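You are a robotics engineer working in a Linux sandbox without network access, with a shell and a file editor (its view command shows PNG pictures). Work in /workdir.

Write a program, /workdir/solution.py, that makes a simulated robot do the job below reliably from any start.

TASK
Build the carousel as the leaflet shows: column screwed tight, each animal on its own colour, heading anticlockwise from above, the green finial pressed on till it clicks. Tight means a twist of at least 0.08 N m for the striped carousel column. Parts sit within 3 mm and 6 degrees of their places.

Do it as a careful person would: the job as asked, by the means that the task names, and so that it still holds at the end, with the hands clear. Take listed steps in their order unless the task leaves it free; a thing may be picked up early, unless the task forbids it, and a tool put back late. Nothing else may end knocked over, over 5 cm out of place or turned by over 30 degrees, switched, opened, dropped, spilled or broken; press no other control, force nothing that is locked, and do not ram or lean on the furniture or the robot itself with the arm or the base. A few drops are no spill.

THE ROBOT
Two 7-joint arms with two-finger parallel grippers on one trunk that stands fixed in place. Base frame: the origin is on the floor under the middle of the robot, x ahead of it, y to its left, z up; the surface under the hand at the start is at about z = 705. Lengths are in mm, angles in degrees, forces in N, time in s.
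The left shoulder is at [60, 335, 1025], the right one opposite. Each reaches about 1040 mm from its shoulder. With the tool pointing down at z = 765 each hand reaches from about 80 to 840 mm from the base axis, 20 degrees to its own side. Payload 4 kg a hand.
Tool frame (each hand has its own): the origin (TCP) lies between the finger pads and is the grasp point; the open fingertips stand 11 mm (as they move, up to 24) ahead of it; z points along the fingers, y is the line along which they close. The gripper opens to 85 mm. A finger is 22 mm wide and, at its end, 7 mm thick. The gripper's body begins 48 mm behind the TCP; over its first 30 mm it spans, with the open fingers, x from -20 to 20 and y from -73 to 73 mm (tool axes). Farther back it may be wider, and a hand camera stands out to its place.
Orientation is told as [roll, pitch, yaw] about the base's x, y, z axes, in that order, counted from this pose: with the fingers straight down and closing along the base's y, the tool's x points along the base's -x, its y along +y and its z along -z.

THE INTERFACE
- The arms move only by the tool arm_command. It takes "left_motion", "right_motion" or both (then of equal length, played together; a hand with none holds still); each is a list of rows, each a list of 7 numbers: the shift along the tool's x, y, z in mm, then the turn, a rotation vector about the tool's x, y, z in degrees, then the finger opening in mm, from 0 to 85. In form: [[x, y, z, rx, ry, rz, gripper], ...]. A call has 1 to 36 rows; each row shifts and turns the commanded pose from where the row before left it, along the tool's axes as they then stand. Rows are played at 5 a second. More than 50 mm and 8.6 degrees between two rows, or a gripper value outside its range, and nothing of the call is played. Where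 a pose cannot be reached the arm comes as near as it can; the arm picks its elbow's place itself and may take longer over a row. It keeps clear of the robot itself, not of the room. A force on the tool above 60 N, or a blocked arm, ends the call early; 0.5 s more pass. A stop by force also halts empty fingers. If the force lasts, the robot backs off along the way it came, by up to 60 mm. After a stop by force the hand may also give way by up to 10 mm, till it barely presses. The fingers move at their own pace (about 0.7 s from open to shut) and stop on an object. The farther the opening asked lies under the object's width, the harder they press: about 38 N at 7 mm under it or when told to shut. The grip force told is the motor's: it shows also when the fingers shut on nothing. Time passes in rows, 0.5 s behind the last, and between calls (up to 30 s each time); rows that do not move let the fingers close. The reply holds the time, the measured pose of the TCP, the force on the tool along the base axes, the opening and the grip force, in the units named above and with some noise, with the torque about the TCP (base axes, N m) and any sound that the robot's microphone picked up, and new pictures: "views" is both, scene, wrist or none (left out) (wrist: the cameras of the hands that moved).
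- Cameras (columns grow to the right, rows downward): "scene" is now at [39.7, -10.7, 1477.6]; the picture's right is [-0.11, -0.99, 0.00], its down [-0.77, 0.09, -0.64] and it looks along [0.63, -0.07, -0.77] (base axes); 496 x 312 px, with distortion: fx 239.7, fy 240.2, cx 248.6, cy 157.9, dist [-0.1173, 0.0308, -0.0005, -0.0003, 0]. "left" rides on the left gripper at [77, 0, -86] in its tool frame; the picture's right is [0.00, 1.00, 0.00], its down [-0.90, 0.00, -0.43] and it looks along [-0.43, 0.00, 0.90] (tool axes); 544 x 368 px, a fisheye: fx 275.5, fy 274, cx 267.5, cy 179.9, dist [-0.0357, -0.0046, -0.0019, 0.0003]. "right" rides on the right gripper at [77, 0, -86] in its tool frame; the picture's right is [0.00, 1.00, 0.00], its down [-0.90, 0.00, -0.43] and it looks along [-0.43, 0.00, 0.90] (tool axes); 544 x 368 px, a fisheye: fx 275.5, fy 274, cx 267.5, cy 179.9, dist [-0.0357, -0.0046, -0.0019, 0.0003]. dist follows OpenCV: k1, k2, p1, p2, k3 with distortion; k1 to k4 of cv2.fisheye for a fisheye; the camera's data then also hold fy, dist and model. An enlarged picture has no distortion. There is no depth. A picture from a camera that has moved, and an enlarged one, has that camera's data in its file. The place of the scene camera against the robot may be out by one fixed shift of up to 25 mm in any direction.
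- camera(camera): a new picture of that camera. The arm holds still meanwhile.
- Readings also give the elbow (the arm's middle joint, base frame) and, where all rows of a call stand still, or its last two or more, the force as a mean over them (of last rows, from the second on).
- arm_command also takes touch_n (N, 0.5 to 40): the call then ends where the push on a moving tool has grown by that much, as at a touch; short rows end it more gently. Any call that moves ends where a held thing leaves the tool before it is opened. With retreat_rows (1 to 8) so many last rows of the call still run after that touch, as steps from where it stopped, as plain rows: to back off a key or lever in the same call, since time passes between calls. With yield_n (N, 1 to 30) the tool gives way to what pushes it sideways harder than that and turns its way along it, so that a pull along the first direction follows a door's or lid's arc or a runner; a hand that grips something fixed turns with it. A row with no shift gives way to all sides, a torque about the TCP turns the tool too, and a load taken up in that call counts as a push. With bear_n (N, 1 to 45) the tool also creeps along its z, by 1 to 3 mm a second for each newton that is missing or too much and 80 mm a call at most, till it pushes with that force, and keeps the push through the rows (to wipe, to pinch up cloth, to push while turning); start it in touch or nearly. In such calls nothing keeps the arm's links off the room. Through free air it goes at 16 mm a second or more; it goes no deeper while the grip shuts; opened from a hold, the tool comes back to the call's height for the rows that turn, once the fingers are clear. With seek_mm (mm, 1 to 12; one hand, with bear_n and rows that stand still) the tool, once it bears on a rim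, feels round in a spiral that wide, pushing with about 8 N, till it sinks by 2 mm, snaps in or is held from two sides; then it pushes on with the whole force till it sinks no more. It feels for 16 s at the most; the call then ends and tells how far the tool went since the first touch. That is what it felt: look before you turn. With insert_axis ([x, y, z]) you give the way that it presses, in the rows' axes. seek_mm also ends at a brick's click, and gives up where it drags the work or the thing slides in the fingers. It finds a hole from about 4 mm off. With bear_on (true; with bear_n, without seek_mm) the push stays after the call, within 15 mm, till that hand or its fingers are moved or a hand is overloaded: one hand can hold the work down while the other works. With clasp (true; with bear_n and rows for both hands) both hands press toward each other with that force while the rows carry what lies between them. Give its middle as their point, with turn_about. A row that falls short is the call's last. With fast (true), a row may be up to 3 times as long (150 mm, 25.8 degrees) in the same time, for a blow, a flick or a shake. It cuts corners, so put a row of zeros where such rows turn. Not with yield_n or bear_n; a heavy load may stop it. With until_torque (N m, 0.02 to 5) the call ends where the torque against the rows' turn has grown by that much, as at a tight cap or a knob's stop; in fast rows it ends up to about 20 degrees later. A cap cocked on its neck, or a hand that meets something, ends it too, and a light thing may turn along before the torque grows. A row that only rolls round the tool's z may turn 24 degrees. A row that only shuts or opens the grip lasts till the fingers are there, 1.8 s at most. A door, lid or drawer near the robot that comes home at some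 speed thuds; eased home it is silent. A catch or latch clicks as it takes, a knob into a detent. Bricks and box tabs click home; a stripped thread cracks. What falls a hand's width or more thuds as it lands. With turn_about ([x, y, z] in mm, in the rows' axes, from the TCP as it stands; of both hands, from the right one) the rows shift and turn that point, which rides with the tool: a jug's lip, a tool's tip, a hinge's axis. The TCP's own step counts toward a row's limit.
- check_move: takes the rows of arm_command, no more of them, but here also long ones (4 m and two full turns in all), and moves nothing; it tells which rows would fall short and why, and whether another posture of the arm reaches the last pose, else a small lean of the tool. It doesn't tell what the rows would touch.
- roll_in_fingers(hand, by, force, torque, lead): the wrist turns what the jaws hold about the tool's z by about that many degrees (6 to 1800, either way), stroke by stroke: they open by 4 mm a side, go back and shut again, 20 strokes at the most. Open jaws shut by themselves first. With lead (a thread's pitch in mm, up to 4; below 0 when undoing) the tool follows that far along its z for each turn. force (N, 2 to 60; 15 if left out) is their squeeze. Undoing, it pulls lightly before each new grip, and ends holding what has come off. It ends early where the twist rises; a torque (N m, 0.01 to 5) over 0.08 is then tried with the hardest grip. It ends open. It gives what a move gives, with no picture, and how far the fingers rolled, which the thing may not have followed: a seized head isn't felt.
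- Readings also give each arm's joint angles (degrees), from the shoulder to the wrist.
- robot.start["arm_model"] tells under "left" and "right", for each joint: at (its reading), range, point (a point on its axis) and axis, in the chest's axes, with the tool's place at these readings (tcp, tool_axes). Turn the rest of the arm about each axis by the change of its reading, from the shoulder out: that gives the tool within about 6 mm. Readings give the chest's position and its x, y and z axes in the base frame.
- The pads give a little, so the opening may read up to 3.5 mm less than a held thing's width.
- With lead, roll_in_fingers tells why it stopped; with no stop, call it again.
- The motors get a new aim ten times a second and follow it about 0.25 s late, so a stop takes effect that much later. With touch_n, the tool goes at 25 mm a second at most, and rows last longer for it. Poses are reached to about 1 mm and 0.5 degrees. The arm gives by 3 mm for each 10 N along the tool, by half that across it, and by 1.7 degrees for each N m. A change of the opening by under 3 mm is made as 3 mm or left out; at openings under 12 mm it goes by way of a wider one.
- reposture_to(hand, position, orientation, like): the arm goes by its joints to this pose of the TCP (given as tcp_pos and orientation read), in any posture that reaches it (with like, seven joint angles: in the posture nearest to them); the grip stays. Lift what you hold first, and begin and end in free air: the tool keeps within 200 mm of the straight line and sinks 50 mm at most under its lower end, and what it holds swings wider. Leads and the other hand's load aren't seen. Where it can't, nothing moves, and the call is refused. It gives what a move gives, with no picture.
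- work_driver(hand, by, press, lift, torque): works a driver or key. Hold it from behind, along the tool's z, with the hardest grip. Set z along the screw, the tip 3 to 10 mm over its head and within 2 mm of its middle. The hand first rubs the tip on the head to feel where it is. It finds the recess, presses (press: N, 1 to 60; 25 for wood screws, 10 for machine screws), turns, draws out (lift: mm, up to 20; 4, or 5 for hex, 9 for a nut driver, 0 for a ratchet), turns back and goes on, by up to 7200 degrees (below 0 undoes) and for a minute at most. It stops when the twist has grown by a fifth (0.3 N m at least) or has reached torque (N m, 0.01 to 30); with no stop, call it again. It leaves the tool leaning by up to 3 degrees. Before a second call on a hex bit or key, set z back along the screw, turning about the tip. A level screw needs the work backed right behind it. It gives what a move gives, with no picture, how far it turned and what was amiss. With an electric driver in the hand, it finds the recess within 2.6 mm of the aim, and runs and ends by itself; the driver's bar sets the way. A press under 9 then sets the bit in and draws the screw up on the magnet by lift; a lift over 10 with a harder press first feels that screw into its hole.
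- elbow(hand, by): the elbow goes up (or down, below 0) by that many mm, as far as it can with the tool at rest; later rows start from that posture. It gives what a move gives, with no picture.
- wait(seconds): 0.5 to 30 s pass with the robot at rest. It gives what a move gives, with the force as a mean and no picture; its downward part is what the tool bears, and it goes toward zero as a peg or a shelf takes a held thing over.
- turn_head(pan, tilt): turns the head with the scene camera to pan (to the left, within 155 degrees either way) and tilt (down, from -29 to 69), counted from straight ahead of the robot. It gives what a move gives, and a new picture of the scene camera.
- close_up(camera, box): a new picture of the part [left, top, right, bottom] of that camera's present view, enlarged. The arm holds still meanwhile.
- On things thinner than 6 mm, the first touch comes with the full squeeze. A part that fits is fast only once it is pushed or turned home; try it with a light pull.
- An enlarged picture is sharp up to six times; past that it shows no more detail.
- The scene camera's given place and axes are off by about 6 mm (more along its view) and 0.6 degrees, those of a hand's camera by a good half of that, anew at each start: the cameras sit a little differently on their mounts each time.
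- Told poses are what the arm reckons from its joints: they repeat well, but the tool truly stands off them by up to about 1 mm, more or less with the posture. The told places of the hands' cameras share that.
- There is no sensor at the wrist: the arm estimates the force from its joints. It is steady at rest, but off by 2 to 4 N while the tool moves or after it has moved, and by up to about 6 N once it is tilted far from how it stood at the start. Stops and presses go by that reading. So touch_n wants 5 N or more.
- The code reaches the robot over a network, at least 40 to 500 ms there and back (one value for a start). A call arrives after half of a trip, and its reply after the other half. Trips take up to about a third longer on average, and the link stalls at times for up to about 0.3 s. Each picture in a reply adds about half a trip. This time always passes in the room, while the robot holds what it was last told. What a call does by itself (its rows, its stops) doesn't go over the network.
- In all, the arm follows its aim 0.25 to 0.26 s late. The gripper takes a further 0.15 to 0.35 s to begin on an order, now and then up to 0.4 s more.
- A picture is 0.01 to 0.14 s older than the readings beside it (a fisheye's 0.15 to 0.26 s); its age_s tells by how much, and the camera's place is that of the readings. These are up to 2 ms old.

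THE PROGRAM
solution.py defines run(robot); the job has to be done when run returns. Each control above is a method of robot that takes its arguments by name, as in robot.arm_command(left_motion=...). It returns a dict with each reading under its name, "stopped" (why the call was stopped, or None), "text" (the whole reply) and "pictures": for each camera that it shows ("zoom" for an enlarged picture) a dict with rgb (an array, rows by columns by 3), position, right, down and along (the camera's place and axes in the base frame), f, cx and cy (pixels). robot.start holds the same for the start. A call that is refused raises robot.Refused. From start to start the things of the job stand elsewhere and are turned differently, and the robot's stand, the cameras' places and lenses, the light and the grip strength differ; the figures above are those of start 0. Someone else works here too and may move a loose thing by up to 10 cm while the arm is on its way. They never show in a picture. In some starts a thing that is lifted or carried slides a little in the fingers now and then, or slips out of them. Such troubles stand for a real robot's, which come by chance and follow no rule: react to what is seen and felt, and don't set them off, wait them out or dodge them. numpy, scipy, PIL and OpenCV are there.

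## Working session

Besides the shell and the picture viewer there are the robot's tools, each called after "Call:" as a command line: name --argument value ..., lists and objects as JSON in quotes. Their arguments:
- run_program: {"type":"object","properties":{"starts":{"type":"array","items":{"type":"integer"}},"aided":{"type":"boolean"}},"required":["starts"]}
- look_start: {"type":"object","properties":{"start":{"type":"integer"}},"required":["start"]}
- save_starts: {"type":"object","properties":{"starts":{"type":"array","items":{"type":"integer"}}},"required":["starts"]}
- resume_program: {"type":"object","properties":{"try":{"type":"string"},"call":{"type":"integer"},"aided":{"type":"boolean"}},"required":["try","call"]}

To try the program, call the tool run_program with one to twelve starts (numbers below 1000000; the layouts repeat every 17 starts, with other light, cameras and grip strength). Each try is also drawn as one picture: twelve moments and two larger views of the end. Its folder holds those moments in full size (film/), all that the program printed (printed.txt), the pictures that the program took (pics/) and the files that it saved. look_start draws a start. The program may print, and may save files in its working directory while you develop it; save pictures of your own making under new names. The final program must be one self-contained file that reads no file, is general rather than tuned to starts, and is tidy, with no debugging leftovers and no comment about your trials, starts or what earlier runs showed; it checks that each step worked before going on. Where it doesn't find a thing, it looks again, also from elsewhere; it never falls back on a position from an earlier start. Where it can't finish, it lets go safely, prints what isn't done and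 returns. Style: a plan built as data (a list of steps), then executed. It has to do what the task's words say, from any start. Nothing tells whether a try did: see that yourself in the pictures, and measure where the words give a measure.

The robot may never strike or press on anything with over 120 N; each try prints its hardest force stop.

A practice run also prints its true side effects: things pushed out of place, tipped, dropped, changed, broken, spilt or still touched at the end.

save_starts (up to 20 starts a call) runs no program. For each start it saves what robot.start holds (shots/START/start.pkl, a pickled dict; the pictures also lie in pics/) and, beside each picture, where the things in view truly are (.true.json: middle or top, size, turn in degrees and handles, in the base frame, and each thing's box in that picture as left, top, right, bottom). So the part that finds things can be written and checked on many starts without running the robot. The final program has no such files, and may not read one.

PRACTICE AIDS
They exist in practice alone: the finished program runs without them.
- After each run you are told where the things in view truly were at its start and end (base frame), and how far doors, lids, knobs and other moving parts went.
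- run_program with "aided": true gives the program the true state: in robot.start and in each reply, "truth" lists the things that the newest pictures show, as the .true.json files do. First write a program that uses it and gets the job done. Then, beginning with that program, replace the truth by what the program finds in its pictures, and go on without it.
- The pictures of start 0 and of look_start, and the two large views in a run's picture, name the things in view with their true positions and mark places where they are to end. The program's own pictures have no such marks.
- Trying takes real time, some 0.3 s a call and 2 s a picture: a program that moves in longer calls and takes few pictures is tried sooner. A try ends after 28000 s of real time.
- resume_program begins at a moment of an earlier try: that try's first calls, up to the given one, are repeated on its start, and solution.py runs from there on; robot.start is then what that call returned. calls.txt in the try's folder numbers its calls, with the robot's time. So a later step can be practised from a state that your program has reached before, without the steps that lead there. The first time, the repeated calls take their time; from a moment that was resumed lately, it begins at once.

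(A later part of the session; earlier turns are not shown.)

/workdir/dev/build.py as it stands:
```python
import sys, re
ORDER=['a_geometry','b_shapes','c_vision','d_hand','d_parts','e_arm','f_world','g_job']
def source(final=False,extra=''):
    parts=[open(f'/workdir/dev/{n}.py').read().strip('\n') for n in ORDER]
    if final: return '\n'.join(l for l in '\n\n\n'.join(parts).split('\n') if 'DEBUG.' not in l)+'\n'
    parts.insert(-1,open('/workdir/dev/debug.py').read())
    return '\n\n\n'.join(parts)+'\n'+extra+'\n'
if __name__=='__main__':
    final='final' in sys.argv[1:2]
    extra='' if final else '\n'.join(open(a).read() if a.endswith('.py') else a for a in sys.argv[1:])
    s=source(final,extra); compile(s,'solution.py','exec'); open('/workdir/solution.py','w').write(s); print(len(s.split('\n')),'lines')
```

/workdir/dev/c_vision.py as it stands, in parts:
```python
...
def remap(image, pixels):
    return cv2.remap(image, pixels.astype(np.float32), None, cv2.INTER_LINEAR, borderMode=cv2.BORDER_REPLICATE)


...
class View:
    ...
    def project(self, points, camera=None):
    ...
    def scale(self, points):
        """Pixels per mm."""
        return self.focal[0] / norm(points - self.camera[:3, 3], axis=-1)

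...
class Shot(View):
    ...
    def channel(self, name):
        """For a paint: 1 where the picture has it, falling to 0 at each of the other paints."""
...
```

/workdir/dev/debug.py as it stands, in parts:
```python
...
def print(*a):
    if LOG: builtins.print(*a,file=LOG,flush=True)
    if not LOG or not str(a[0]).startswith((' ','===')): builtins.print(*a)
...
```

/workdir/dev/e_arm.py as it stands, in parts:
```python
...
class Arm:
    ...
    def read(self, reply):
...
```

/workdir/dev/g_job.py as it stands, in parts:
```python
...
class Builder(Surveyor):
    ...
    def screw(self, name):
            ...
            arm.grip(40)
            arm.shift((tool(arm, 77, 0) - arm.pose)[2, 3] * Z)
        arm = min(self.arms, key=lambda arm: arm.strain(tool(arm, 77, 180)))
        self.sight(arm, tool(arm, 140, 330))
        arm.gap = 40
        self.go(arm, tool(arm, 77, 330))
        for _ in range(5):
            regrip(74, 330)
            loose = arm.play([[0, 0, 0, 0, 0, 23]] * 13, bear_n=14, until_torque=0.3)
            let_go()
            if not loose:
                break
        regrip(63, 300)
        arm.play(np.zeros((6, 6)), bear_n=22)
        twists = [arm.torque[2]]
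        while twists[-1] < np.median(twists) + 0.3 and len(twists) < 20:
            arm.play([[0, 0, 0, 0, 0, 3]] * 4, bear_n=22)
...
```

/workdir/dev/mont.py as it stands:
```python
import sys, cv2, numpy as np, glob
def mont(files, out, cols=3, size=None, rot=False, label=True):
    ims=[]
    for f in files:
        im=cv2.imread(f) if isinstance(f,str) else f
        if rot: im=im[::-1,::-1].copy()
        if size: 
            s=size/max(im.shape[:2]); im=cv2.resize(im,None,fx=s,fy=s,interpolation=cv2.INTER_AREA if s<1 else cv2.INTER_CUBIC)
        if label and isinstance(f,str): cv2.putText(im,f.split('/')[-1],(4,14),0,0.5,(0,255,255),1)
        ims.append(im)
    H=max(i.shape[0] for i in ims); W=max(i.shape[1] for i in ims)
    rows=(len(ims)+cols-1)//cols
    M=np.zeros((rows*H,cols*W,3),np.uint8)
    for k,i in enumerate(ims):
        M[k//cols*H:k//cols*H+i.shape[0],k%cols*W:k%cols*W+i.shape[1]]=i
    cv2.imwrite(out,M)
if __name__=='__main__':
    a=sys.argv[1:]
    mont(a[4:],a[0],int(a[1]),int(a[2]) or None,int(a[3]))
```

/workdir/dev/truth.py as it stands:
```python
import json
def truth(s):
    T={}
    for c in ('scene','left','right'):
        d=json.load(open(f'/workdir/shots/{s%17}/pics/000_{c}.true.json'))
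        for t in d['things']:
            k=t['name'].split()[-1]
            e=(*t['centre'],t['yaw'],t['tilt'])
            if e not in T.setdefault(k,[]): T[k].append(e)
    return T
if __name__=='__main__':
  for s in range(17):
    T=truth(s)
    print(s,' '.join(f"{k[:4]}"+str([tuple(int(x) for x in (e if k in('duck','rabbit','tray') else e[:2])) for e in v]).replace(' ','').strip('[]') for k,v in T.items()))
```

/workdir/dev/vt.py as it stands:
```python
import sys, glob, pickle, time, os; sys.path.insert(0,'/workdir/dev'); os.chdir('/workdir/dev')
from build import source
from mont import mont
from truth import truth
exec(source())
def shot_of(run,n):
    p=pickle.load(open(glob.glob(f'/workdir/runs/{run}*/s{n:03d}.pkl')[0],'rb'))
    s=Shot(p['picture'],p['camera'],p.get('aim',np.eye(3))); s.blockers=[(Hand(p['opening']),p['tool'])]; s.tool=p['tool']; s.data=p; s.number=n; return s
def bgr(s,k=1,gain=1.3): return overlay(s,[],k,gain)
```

```bash
cd /workdir/runs/016_start9; grep -vE "^   #|SPOTS" log.txt | cut -c1-190 | sed -n '3p;11p;16,200p'
```

```text
 FIT platform spotted [3] (678.0,265.9,717.8) y-28.3 t(-0.1,-0.3) 0.97 595  T d(3.9,-2.1,6.8) y-73 t0
 FIT finial spotted [17] (561.1,115.9,711.0) y0.4 t(0.4,-0.1) 0.97 146  T d(1.0,-0.2,0.6) y-93 t0
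 FIT canopy spotted [23] (667.9,-392.9,717.6) y-35.0 t(-0.0,-0.5) 0.93 356  T d(2.7,2.1,6.6) y-80 t0
 CAL right [0.9  1.06 7.04] [-0.22  0.09 -0.01] (665.2,-394.4,711.3) y-35.0 t(0.1,-0.0) [(1.0, 379), (0.94, 358), (0.94, 356), (0.95, 363), (0.97, 370), (0.97, 366)] T d(0.2,0.6,0.3) y-80 t0
 FIT tray  [30] (634.7,-349.0,704.8) y-0.0 t(-0.0,-0.0) 0.49 87  T d(-0.3,1.0,-6.2) y-90 t0
 FIT duck spotted [32] (546.6,-334.6,711.2) y85.1 t(-0.1,-0.2) 0.95 167  T d(-0.4,0.5,-0.3) y85 t0
 FIT rabbit spotted [33] (548.5,-435.0,711.3) y-79.9 t(-0.1,0.1) 0.93 170  T d(-0.4,-0.0,0.6) y-80 t0
=== STEP 2 all parts found call 51 t 85 cpu 13
=== STEP 3 the ring on the axle call 51 t 85 cpu 13
 MOVE ring left cost 37 width 40 y132 l0 y150 l0 turn 0 cpu 14
 FIT ring measured [34] (715.4,115.3,711.0) y-3.2 t(-0.0,-0.0) 0.98 208  T d(-0.6,0.4,-0.0) y-93 t0
 MOVE ring left cost 37 width 40 y132 l0 y150 l0 turn 0 cpu 15
 FIT ring hover [35] (715.8,115.1,711.1) y-3.2 t(-0.1,-0.1) 0.96 204  T d(-0.3,0.1,0.1) y-93 t0
 FIT foot seated [36] (631.8,-56.3,704.8) y-0.0 t(0.2,-0.2) 1.0 207  T d(-0.4,0.6,-0.2) y178 t0
 FIT ring held [37] (631.9,-55.6,785.3) y0.0 t(0.3,-0.3) 0.97 151  T d(-0.2,-0.6,0.3) y-90 t0
  in hand change (0.0,-0.1,-0.1) (0.3,-0.0,0.0)
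 LOWERED ring height -0.0 [ 0.52 -0.64]
 FIT foot seated [38] (630.9,-56.4,704.2) y-6.4 t(0.2,-0.3) 1.0 177  T d(-1.3,-0.5,-0.8) y178 t0
 FIT ring seated [39] (632.3,-57.0,725.8) y-1.1 t(0.1,0.2) 0.96 172  T d(0.3,0.0,0.8) y-75 t0
=== STEP 4 the platform on the ring call 70 t 120 cpu 16
 MOVE platform left cost 3 width 32 y167 l0 y150 l0 turn 0 cpu 16
 FIT platform measured [40] (674.2,267.8,711.4) y-28.1 t(0.1,-0.0) 0.9 539  T d(0.2,-0.2,0.4) y-73 t0
 MOVE platform left cost 3 width 32 y167 l0 y150 l0 turn 0 cpu 17
 FIT platform hover [41] (674.1,267.5,711.2) y-28.1 t(0.1,-0.1) 0.93 486  T d(0.0,-0.5,0.2) y-73 t0
 FIT foot seated [42] (632.3,-56.2,704.7) y-0.0 t(0.0,-0.1) 0.97 106  T d(0.3,-0.2,-0.3) y178 t0
 FIT platform held [43] (632.3,-56.0,784.8) y-59.9 t(0.2,-0.1) 0.91 453  T d(0.3,-0.1,0.8) y-105 t0
  in hand change (-0.1,0.2,0.3) (0.1,0.0,-0.0)
 LOWERED platform height 0.6 [-0.13 -0.01]
 FIT platform seated [44] (632.0,-55.9,736.1) y-59.9 t(0.2,0.0) 0.91 471  T d(0.0,0.1,-0.9) y-105 t0
 FIT platform seated [45] (632.4,-56.4,737.0) y-59.9 t(0.1,-0.1) 0.92 475  T d(0.4,-0.5,0.0) y-105 t0
=== STEP 5 the column on the stud call 86 t 146 cpu 18
 MOVE column left cost 6 width 26 y165 l0 y150 l0 turn 0 cpu 18
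 FIT column measured [46] (636.2,119.6,710.8) y0.4 t(0.1,-0.0) 0.88 238  T d(0.2,-0.5,0.3) y-93 t0
 MOVE column left cost 6 width 26 y165 l0 y150 l0 turn 0 cpu 19
 FIT column hover [47] (635.8,119.6,710.6) y0.5 t(0.1,-0.0) 0.89 226  T d(-0.2,-0.5,0.1) y-93 t0
 FIT platform seated [48] (632.4,-56.4,737.1) y-59.9 t(0.1,-0.1) 0.93 532  T d(0.4,-0.4,0.1) y-105 t0
 FIT column held [49] (631.8,-56.7,784.0) y-15.1 t(-0.3,-0.3) 0.75 182  T d(-0.4,0.5,-1.5) y-109 t0
  in hand change (-0.6,-0.0,-1.3) (-0.3,-0.4,0.0)
 LOWERED column height -3.8 [ 0.12 -0.35]
 FIT platform seated [50] (631.6,-56.1,736.0) y-60.0 t(0.1,-0.1) 0.93 540  T d(-0.4,-0.2,-1.0) y-105 t0
 FIT column seated [51] (631.3,-56.2,768.1) y-59.8 t(-0.1,-0.2) 0.72 186  T d(0.2,-0.2,-1.4) y-108 t0
=== STEP 6 the column screwed tight call 102 t 169 cpu 20
 FIT platform seated [52] (631.4,-55.8,737.9) y-60.0 t(-0.0,0.2) 0.95 573  T d(-0.6,0.2,0.9) y-105 t0
 FIT platform seated [53] (631.6,-55.8,738.0) y-59.9 t(-0.0,0.1) 0.91 427  T d(-0.4,0.2,1.0) y-105 t0
 FIT platform seated [54] (631.7,-55.6,736.9) y-60.2 t(-0.1,0.1) 0.92 415  T d(-0.3,0.4,-0.1) y-105 t0
 FIT platform seated [55] (632.6,-55.2,738.1) y-60.4 t(-0.0,0.2) 0.91 419  T d(0.6,0.8,1.1) y-105 t0
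twists [-0.08 -0.06 -0.03 -0.04  0.03 -0.07 -0.01  0.05 -0.09  0.09  0.06 -0.01  0.01 -0.16  0.04  0.01  0.01 -0.02 -0.06 -0.06]
the column screwed tight: the column does not get tight
 FIT platform seated [56] (634.4,-53.0,737.9) y-61.3 t(-0.0,0.3) 0.94 570  T d(-0.5,1.0,0.9) y-106 t0
 FIT platform seated [57] (634.6,-52.9,737.9) y-61.2 t(-0.1,0.1) 0.92 433  T d(-0.4,1.1,0.9) y-106 t0
 FIT platform seated [58] (635.5,-51.7,738.5) y-61.9 t(-0.0,0.1) 0.92 413  T d(-0.5,0.3,1.5) y-107 t0
 FIT platform seated [59] (636.0,-48.5,738.3) y-65.8 t(-0.0,0.1) 0.92 431  T d(-0.0,1.5,1.3) y-111 t0
twists [-0.11  0.11  0.25  0.72]
 FIT platform seated [60] (637.3,-44.4,737.9) y-74.4 t(0.1,0.1) 0.94 520  T d(0.3,0.6,0.9) y-119 t0
 FIT column seated [61] (637.4,-44.8,765.5) y-74.4 t(0.2,0.0) 0.7 188  T d(0.4,0.0,0.0) y-124 t0
=== STEP 7 the red pole in its hole call 183 t 331 cpu 24
 MOVE red pole right cost 2 width 8 y-165 l0 y-119 l0 turn 0 cpu 24
 FIT red pole measured [62] (556.8,-245.0,711.0) y-1.0 t(-0.2,1.4) 0.86 188  T d(-2.0,0.2,-0.0) y-90 t0
 MOVE red pole right cost 4 width 8 y-166 l1 y-119 l0 turn 0 cpu 25
 FIT red pole hover [63] (556.6,-245.0,710.9) y-1.1 t(-0.2,1.7) 0.94 203  T d(-2.0,0.2,-0.1) y-90 t0
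 FIT platform seated [64] (637.5,-44.5,737.8) y-74.4 t(-0.1,0.1) 0.96 587  T d(0.5,0.6,0.8) y-119 t0
 FIT red pole held [65] (652.3,-93.3,755.4) y45.7 t(1.1,-0.9) 0.85 139  T d(-0.5,-0.3,-4.7) y-43 t1
  in hand change (1.5,2.5,-4.7) (1.2,-1.2,-0.0)
 LOWERED red pole height -4.8 [0.67 0.01]
 FIT platform seated [66] (637.0,-44.5,736.9) y-72.8 t(-0.0,0.0) 0.96 505  T d(-0.0,0.5,-0.1) y-118 t0
 FIT red pole seated [67] (652.8,-95.5,739.9) y-72.8 t(-0.0,0.0) 0.88 211  T d(-0.1,0.5,-0.1) y-43 t0
=== STEP 8 the yellow pole in its hole call 199 t 355 cpu 26
 MOVE yellow pole right cost 9 width 8 y-165 l0 y-148 l0 turn 0 cpu 26
 FIT yellow pole measured [68] (593.6,-248.5,715.4) y0.2 t(-2.7,10.6) 0.99 223  T d(-7.2,-1.2,3.5) y-90 t0
 FIT yellow pole measured [68, 69] (610.6,-244.2,711.1) y-5.5 t(0.2,-0.5) 0.85 369  T d(0.2,0.7,0.1) y-90 t0
 MOVE yellow pole right cost 9 width 8 y-170 l0 y-148 l0 turn 0 cpu 27
 FIT yellow pole hover [70] (610.5,-244.4,711.1) y-5.5 t(0.0,-0.5) 0.95 205  T d(0.0,0.5,0.1) y-90 t0
 FIT platform seated [71] (637.1,-44.1,737.9) y-72.8 t(-0.0,0.1) 0.95 571  T d(0.2,0.9,0.9) y-118 t0
 FIT yellow pole held [72] (685.8,-29.4,754.7) y17.1 t(-0.7,1.1) 0.7 111  T d(-0.3,0.2,-4.4) y-67 t1
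  in hand change (-1.6,0.1,-4.4) (-0.5,1.0,-0.0)
 LOWERED yellow pole height -3.4 [0.44 0.41]
 FIT platform seated [73] (636.8,-44.3,736.8) y-72.7 t(0.0,-0.1) 0.97 374  T d(-0.2,0.7,-0.2) y-118 t0
 FIT yellow pole seated [74] (687.3,-28.7,739.8) y-72.7 t(0.3,0.4) 0.74 179  T d(0.7,1.1,-0.2) y-68 t1
=== STEP 9 the blue pole in its hole call 218 t 385 cpu 28
 MOVE blue pole right cost 2 width 8 y-165 l0 y-118 l0 turn 0 cpu 29
 FIT blue pole measured [75] (656.6,-245.0,711.0) y-0.8 t(-0.3,1.4) 0.94 204  T d(-2.1,0.3,-0.0) y-90 t0
 MOVE blue pole right cost 3 width 8 y-166 l1 y-118 l0 turn 0 cpu 29
 FIT blue pole hover [76] (656.6,-244.9,710.9) y-0.9 t(-0.2,1.8) 0.95 207  T d(-1.8,0.3,-0.1) y-90 t0
 FIT platform seated [77] (637.2,-44.5,737.8) y-72.7 t(-0.1,0.1) 0.93 540  T d(0.2,0.5,0.8) y-118 t0
 FIT blue pole held [78] (621.8,7.8,752.6) y47.3 t(0.2,-0.2) 0.98 163  T d(-0.4,-0.4,-7.4) y-42 t2
  in hand change (0.9,1.3,-6.9) (0.3,-0.3,0.0)
 LOWERED blue pole height -4.7 [ 0.03 -0.45]
 FIT platform seated [79] (637.1,-44.6,737.6) y-73.9 t(0.1,0.0) 0.89 400  T d(0.1,0.4,0.6) y-119 t0
 FIT blue pole seated [80] (623.0,5.8,740.6) y-73.9 t(-0.2,-0.3) 0.8 191  T d(0.7,0.0,0.6) y-40 t0
=== STEP 10 the pink pole in its hole call 235 t 410 cpu 30
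 MOVE pink pole right cost 1 width 8 y-165 l0 y-149 l0 turn 0 cpu 30
 FIT pink pole measured [81] (706.7,-244.5,711.0) y0.5 t(-0.3,1.4) 0.95 206  T d(-2.1,0.7,-0.0) y-90 t0
 MOVE pink pole right cost 2 width 8 y-179 l1 y-149 l0 turn 0 cpu 31
 FIT pink pole hover [82] (707.1,-243.9,711.0) y0.4 t(-0.0,1.3) 0.98 213  T d(-1.8,1.1,-0.1) y-90 t0
 FIT platform seated [83] (637.4,-44.1,737.6) y-73.9 t(-0.1,0.2) 0.93 526  T d(0.4,0.9,0.6) y-119 t0
 FIT pink pole held [84] (586.1,-58.8,759.4) y31.2 t(-0.7,-0.0) 0.34 49  T d(-2.0,-0.2,-0.6) y-59 t1
  in hand change (-0.1,-0.4,-0.1) (-0.7,-0.2,0.0)
 LOWERED pink pole height -2.1 [-0.34 -0.74]
 FIT platform seated [85] (637.2,-45.0,737.6) y-74.5 t(-0.0,0.2) 0.91 501  T d(-0.8,0.0,0.6) y-120 t0
 FIT pink pole seated [86] (586.5,-59.9,740.6) y-74.5 t(-0.3,-0.2) 0.34 82  T d(-0.6,-0.7,0.6) y-59 t1
 FIT platform seated [87] (637.6,-44.3,737.8) y-74.5 t(0.1,-0.0) 0.92 494  T d(-0.4,0.7,0.8) y-120 t0
 FIT pink pole seated [88] (586.8,-59.0,740.8) y-74.5 t(0.1,-0.3) 0.42 101  T d(0.5,0.9,0.8) y-59 t0
 FIT platform seated [89] (637.9,-44.7,738.1) y-74.5 t(0.1,-0.0) 0.92 491  T d(-0.1,0.3,1.1) y-120 t0
 FIT pink pole seated [90] (587.1,-59.3,741.1) y-74.5 t(0.1,-0.3) 0.41 100  T d(0.8,0.7,1.1) y-59 t0
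the pink pole in its hole: the pink pole does not sit right
 FIT pink pole spotted [93] (624.1,42.4,705.0) y0.3 t(-0.1,0.1) 1.0 99  T d(1.1,36.5,-35.0) y-40 t0
 MOVE pink pole right cost 2 width 8 y-105 l0 y-149 l0 turn 0 cpu 37
 FIT pink pole measured [94] (623.3,8.0,752.1) y0.3 t(-2.1,0.4) 0.96 214  T d(0.7,3.8,12.1) y-40 t0
 MOVE pink pole right cost 16 width 8 y-90 l2 y-149 l0 turn 0 cpu 39
 FIT pink pole hover [95] (623.2,8.3,751.9) y0.7 t(-2.8,-0.0) 0.78 212  T d(0.2,4.7,11.8) y-40 t0
 FIT platform seated [96] (637.9,-44.3,738.1) y-74.7 t(-0.1,0.1) 0.9 511  T d(-0.0,0.7,1.1) y-120 t0
 FIT pink pole held [97] (586.9,-58.4,762.4) y-59.8 t(-0.8,-0.2) 0.12 18  T d(5.8,4.3,12.4) y-98 t2
  in hand change (-0.1,-0.3,-0.1) (-0.7,-0.2,0.0)
 LOWERED pink pole height 21.5 [-0.25  0.1 ]
 FIT platform seated [98] (637.7,-44.6,737.9) y-75.4 t(-0.1,0.1) 0.89 504  T d(-0.3,0.4,0.9) y-120 t0
 FIT pink pole held [99] (574.0,-64.2,761.8) y-60.6 t(-4.7,9.0) 0.29 41  T d(1.8,2.8,11.0) y-98 t2
  in hand change (-13.1,-5.7,-0.6) (-4.8,9.3,-0.3)
 LOWERED pink pole height 21.5 [ 0.16 -0.24]
 FIT platform seated [100] (637.9,-44.6,737.9) y-75.4 t(-0.1,0.1) 0.9 508  T d(-0.0,0.4,0.9) y-121 t0
 FIT pink pole held [101] (571.7,-64.7,763.7) y-60.8 t(-6.1,11.2) 0.31 36  T d(1.4,1.6,11.5) y-98 t3
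  in hand change (-15.3,-7.6,1.0) (-6.1,11.3,-0.2)
 LOWERED pink pole height 22.1 [0.85 0.23]
 FIT platform seated [102] (638.1,-44.7,738.0) y-75.7 t(-0.1,0.1) 0.9 507  T d(0.1,0.4,1.0) y-121 t0
 FIT pink pole held [103] (573.5,-63.1,768.5) y-61.6 t(-6.8,12.4) 0.54 49  T d(4.2,2.8,17.0) y-99 t3
  in hand change (-13.8,-6.6,6.1) (-6.7,12.5,-0.4)
 LOWERED pink pole height 21.9 [0.51 1.93]
 FIT platform seated [104] (637.9,-44.5,738.0) y-76.8 t(-0.0,0.1) 0.91 514  T d(-0.1,0.5,1.0) y-122 t0
 FIT pink pole held [105] (578.7,-59.8,763.5) y-61.5 t(-2.9,3.3) 0.38 50  T d(3.6,2.8,13.3) y-99 t3
  in hand change (-5.8,-3.2,0.9) (-2.8,3.4,0.0)
 LOWERED pink pole height 21.3 [-1.51  0.89]
 FIT platform seated [106] (637.9,-44.5,737.8) y-76.9 t(-0.0,0.1) 0.9 509  T d(-0.1,0.5,0.8) y-122 t0
 FIT pink pole held [107] (580.0,-60.3,769.0) y-62.4 t(-1.6,4.0) 0.29 37  T d(3.6,3.1,18.9) y-99 t3
  in hand change (-7.0,-2.0,6.8) (-1.6,4.1,-0.7)
 LOWERED pink pole height 21.5 [ 0.74 -1.1 ]
the pink pole in its hole: the pink pole does not go on
Not done: the pink pole in its hole; the dog on its colour; the duck on its colour; the fish on its colour; the rabbit on its colour; the red pole set upright; the yellow pole set upright; t
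```

View /workdir/runs/016_start9/film.png

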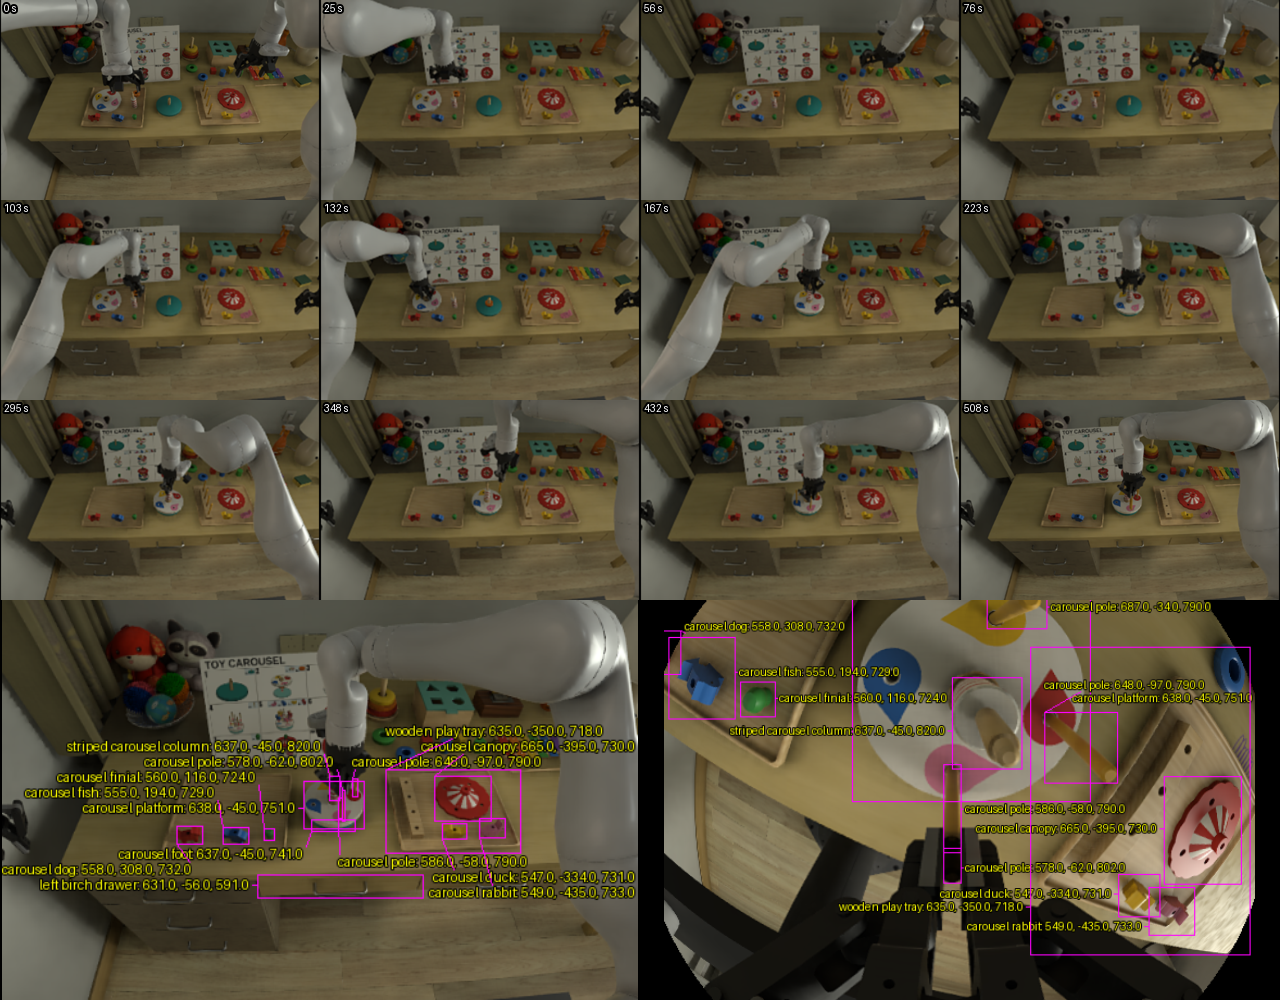

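```bash
cd /workdir/runs/016_start9; python3 - <<'EOF'
import cv2,glob,numpy as np
ims=[cv2.resize(cv2.imread(glob.glob(f'f{n:03d}_*')[0]),(420,420)) for n in (65,78,84,86,68,74)]
cv2.imwrite('/workdir/dev/m.png',np.vstack([np.hstack(ims[:3]),np.hstack(ims[3:])]))
EOF
sed -n '/STEP 6/,/STEP 7/p' log.txt | grep -E "^   #" | cut -c4-170 | awk 'NR<=24 || NR>=38' | sed 's/bear_n/b/; s/until_torque/ut/' | cut -c1-125
```

```text
#103 t175 l 21 (370.3,518.7,980.1) y-160 l0 F(-0,0,-0) M-0.16 o36.0 q62,16
#104 t182 r 31 (640.1,-58.7,930.3) y-4 l0 F(-2,-2,0) M0.01 o85.2 q84,139
#106 t186 r 8 (632.5,-55.5,843.6) y-4 l0 F(-1,-1,0) M-0.2 o40.4 q72,135
#107 t189 r 13 (632.5,-55.4,843.8) y-4 l0 F(-1,-1,0) M-0.2 o40.4 q72,135
#109 t190 r 1 (630.8,-55.9,841.1) y-4 l0 F(-1,-1,0) M0.02 o40.4 q72,135 touch_n=9
#110 t192 r 1 (631.1,-55.8,841.3) y-4 l0 F(-0,-1,0) M0.07 o25.6 q71,135
#111 t200 r 13 (631.9,-56.1,839.4) y57 l0 F(-6,-4,14) M0.12 o25.6 q71,-132 b=14 ut=0.3
#112 t201 r 1 (631.5,-56.1,839.3) y57 l0 F(-4,-3,9) M0.12 o25.6 q71,-132
#113 t202 r 1 (631.4,-56.1,839.3) y57 l0 F(-1,-1,-1) M0.12 o40.4 q71,-132
#114 t203 r 1 (631.5,-55.9,837.1) y57 l0 F(-0,-0,-0) M0.08 o40.4 q71,-132
#115 t208 r 13 (631.3,-56.3,837.6) y-4 l0 F(-1,-1,0) M-0.17 o40.4 q83,122
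#117 t210 r 1 (631.3,-55.1,839.6) y-4 l0 F(-1,-2,0) M-0.14 o40.4 q83,122 touch_n=9
#118 t211 r 1 (631.3,-55.5,839.6) y-4 l0 F(-1,-3,0) M-0.19 o26.0 q83,122
#119 t221 r 13 (632.3,-55.5,838.2) y-169 l1 F(-2,-2,-0) M0.13 o25.6 q71,-30 b=14 ut=0.3 stopped in row 8 (right hand): the to
#120 t222 r 1 (632.2,-55.5,838.2) y-169 l1 F(-2,-2,-1) M0.14 o25.6 q71,-30
#121 t223 r 1 (632.2,-55.5,838.3) y-169 l1 F(-2,-2,-1) M0.12 o40.4 q71,-30
#122 t224 r 1 (632.2,-55.4,843.0) y-169 l1 F(-2,-1,-1) M-0.12 o40.4 q71,-30
#123 t227 r 13 (632.0,-55.5,842.3) y-34 l1 F(-2,-2,-1) M0.01 o40.4 q79,95
#125 t229 r 2 (633.1,-55.6,829.9) y-34 l0 F(-1,-0,0) M0.05 o40.4 q78,95 touch_n=9
#126 t230 r 1 (633.0,-55.7,831.2) y-34 l0 F(-3,-2,1) M-0.06 o25.6 q78,95
#127 t232 r 6 (633.0,-55.7,831.1) y-34 l0 F(-9,-6,21) M-0.08 o25.6 q78,95 b=22
#128 t234 r 4 (633.4,-55.7,830.6) y-46 l1 F(-9,-7,21) M-0.06 o25.6 q77,84 b=22
#129 t235 r 4 (633.3,-55.7,830.3) y-58 l0 F(-10,-7,24) M-0.03 o25.6 q76,73 b=22
#130 t236 r 4 (633.3,-55.7,830.1) y-70 l0 F(-8,-8,23) M-0.04 o25.6 q76,62 b=22
#144 t256 r 4 (633.8,-53.3,827.9) y122 l1 F(-6,-3,22) M-0.02 o25.6 q67,-89 b=22
#145 t257 r 4 (634.0,-53.2,827.8) y110 l1 F(-7,-4,22) M-0.06 o25.6 q67,-100 b=22
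#146 t259 r 4 (634.2,-52.9,828.0) y98 l0 F(-7,-3,21) M-0.06 o25.6 q67,-110 b=22
#147 t260 r 1 (634.1,-53.0,828.0) y98 l0 F(-4,-1,14) M-0.1 o25.6 q67,-110
#148 t261 r 1 (634.1,-52.9,828.1) y98 l0 F(-2,-0,0) M-0.11 o40.0 q67,-110
#149 t262 r 1 (633.2,-54.8,833.4) y98 l0 F(-1,-1,-0) M-0.06 o40.0 q67,-110
#150 t270 r 40 (642.0,-58.7,931.2) y-4 l0 F(-1,1,-0) M-0.02 o40.0 q89,133
#151 t271 r 40 (642.2,-58.6,931.7) y-4 l0 F(-1,1,-0) M0.08 o40.0 q89,133
#153 t274 r 8 (634.8,-53.1,843.2) y-4 l0 F(-1,-1,0) M0.12 o40.0 q78,128
#154 t277 r 13 (634.8,-53.0,843.4) y-4 l0 F(-1,-0,0) M0.18 o40.0 q78,129
#156 t279 r 1 (634.6,-52.8,841.0) y-4 l0 F(-2,-1,-0) M-0.11 o40.0 q77,128 touch_n=9
#157 t280 r 1 (634.5,-53.1,841.1) y-4 l0 F(-2,-2,1) M-0.11 o26.0 q77,128
#158 t295 r 13 (635.4,-52.2,838.6) y57 l0 F(-4,-4,13) M0.02 o26.0 q69,-140 b=14 ut=0.3
#159 t296 r 1 (635.5,-52.1,838.6) y57 l0 F(-1,-3,9) M0.0 o26.0 q69,-140
#160 t298 r 1 (635.3,-52.0,838.6) y57 l0 F(-1,-2,1) M-0.03 o40.4 q69,-140
#161 t299 r 1 (634.4,-52.7,836.7) y57 l0 F(-1,-2,1) M-0.09 o40.4 q68,-140
#162 t304 r 13 (634.8,-53.1,837.0) y-4 l0 F(-0,-1,-1) M0.06 o40.4 q79,125
#164 t306 r 1 (635.0,-50.7,841.4) y-4 l0 F(-0,-2,-2) M-0.1 o40.4 q80,126 touch_n=9
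#165 t307 r 1 (635.0,-51.5,841.6) y-4 l0 F(0,-2,-1) M-0.08 o25.6 q80,126
#166 t310 r 13 (635.5,-50.0,840.5) y-109 l0 F(-1,-1,-2) M-0.1 o26.0 q73,29 b=14 ut=0.3 stopped in row 6 (right hand): the tor
#167 t311 r 1 (635.6,-50.0,840.5) y-109 l0 F(-2,-1,-2) M-0.1 o26.0 q73,29
#168 t312 r 1 (635.7,-50.0,840.7) y-109 l0 F(-1,-1,-2) M-0.08 o40.4 q73,29
#169 t313 r 1 (636.6,-49.9,844.7) y-109 l0 F(-1,-0,-1) M0.0 o40.4 q73,29
#170 t317 r 13 (636.3,-50.4,844.6) y-34 l0 F(-2,0,-1) M0.13 o40.4 q77,98
#172 t318 r 2 (635.5,-48.3,830.0) y-33 l0 F(-2,-1,-0) M-0.11 o40.4 q76,99 touch_n=9
#173 t320 r 1 (635.3,-48.8,830.1) y-33 l0 F(-3,-2,0) M-0.07 o25.6 q76,99
#174 t322 r 6 (635.2,-49.1,830.0) y-34 l0 F(-10,-8,22) M-0.11 o25.6 q76,98 b=22
#175 t323 r 4 (635.6,-48.7,827.5) y-45 l0 F(-9,-8,19) M0.11 o26.0 q75,88 b=22
#176 t324 r 4 (636.1,-47.6,826.2) y-57 l0 F(-8,-5,22) M0.25 o25.6 q74,77 b=22
#177 t326 r 4 (637.2,-45.5,826.4) y-68 l0 F(-3,-2,21) M0.72 o25.6 q74,67 b=22
#178 t326 r 1 (637.1,-45.9,826.4) y-69 l0 F(-1,-1,13) M0.45 o25.6 q74,66
#179 t328 r 1 (637.1,-45.4,826.8) y-69 l0 F(-1,-1,0) M0.01 o40.0 q74,66
#180 t329 r 1 (636.0,-48.2,833.1) y-69 l0 F(-1,-2,-1) M0.01 o40.0 q75,66
#181 t331 r 9 (623.2,-18.7,960.2) y-69 l0 F(-1,0,-2) M0.1 o40.0 q92,69
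```

View /workdir/dev/m.png

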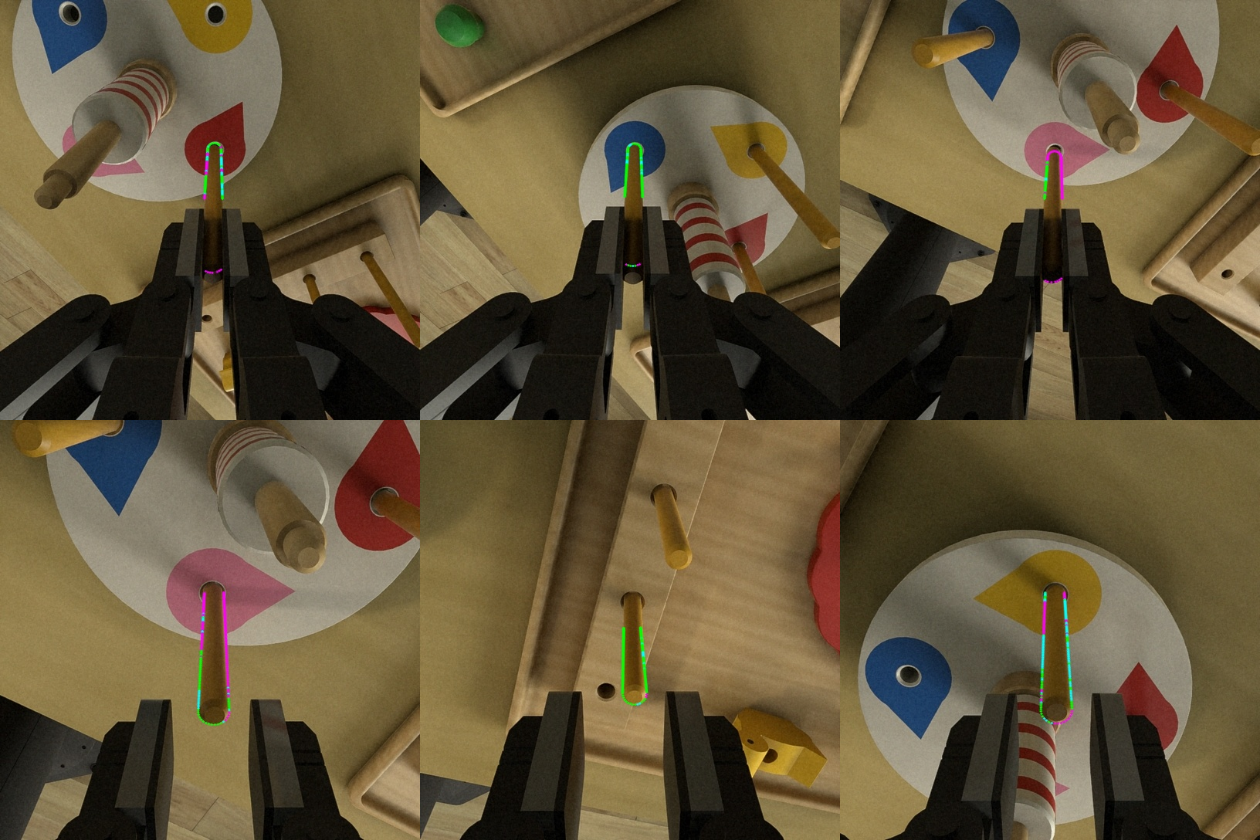

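```bash
cd /workdir/dev; cat > t12.py <<'EOF'
exec(open('/workdir/dev/vt.py').read())
for n,P,z in ((86,(586.5,-59.5,740),55),(86,(586.5,-59.5,740),20),(74,(687.3,-28.7,740),25),(67,(652.8,-95.5,740),60),(68,(610.5,-244.4,711),60)):
    s=shot_of('016',n); c=s.project(np.array(P)+z*Z); k=s.scale(np.array(P)+z*Z)
    px=np.array([[c+[d*k,0] for d in np.arange(-7,7.1,1)]])
    rgb=remap(s.rgb,px)[0]; L=np.log(rgb+6)
    print(n,z,round(float(k),1),s.size); print(' g ',rgb[:,1].round()); print(' rg',L[:,0]-L[:,1]); print(' bg',L[:,2]-L[:,1]); print(' ch',remap(s.channel('yellow'),px)[0])
ims=[]
for n in (65,78,84):
    s=shot_of('016',n); im=bgr(s,1,1.8); h,w=im.shape[:2]; ims.append(cv2.resize(im[int(.28*h):int(.72*h),int(.38*w):int(.62*w)],None,fx=2.2,fy=2.2,interpolation=cv2.INTER_CUBIC))
cv2.imwrite('m.png',np.hstack(ims))
EOF
python3 t12.py
```

```text
86 55 3.9 [544 544]
 g  [100. 122. 126.  89.  69.  58.  52.  48.  44.  46.  68. 120. 126. 127. 127.]
 rg [0.11 0.07 0.06 0.2  0.29 0.32 0.34 0.34 0.36 0.37 0.29 0.1  0.04 0.05 0.06]
 bg [-0.32 -0.19 -0.14 -0.38 -0.63 -0.75 -0.79 -0.81 -0.7  -0.61 -0.6  -0.21 -0.14 -0.13 -0.14]
 ch [0.   0.   0.   0.   0.12 0.25 0.3  0.3  0.12 0.   0.08 0.   0.   0.   0.  ]
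86 20 3.3 [544 544]
 g  [69. 67. 77. 70. 59. 55. 47. 46. 43. 46. 61. 69. 60. 62. 61.]
 rg [0.51 0.52 0.37 0.35 0.36 0.34 0.39 0.39 0.44 0.45 0.39 0.4  0.52 0.51 0.51]
 bg [ 0.1   0.11 -0.01 -0.39 -0.67 -0.7  -0.75 -0.58 -0.5  -0.47 -0.46 -0.14  0.07  0.05  0.08]
 ch [0.   0.   0.   0.   0.05 0.14 0.1  0.   0.   0.   0.   0.   0.   0.   0.  ]
74 25 3.3 [544 544]
 g  [72. 73. 74. 71. 59. 54. 50. 49. 52. 53. 55. 74. 80. 76. 73.]
 rg [0.23 0.22 0.23 0.27 0.31 0.32 0.32 0.33 0.32 0.31 0.31 0.28 0.26 0.25 0.28]
 bg [-1.31 -1.32 -1.24 -1.15 -1.4  -1.23 -1.35 -1.28 -1.29 -1.2  -1.27 -1.07 -1.23 -1.18 -1.27]
 ch [1.07 1.06 1.04 1.01 1.1  1.   1.07 1.03 1.04 1.   1.02 0.78 1.   1.01 1.05]
67 60 4.0 [544 544]
 g  [105. 104. 105.  76.  59.  55.  53.  50.  48.  47.  48.  64.  61.  60.  59.]
 rg [0.06 0.06 0.05 0.22 0.33 0.34 0.36 0.37 0.32 0.31 0.28 0.15 0.11 0.13 0.13]
 bg [-0.14 -0.13 -0.14 -0.34 -0.65 -0.81 -0.95 -1.05 -0.94 -0.87 -0.86 -0.58 -0.51 -0.49 -0.48]
 ch [0.   0.   0.   0.   0.11 0.32 0.46 0.61 0.55 0.46 0.51 0.24 0.14 0.13 0.11]
68 60 3.3 [544 544]
 g  [102. 104. 103.  77.  57.  51.  45.  43.  45.  60.  90. 101.  99.  99. 103.]
 rg [0.18 0.15 0.16 0.26 0.36 0.35 0.38 0.4  0.37 0.34 0.28 0.22 0.19 0.18 0.19]
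 bg [-0.36 -0.35 -0.36 -0.69 -1.13 -1.16 -1.2  -1.12 -1.03 -1.05 -0.92 -0.55 -0.42 -0.4  -0.38]
 ch [0.   0.   0.   0.26 0.76 0.88 0.86 0.69 0.61 0.67 0.56 0.16 0.01 0.   0.  ]
```

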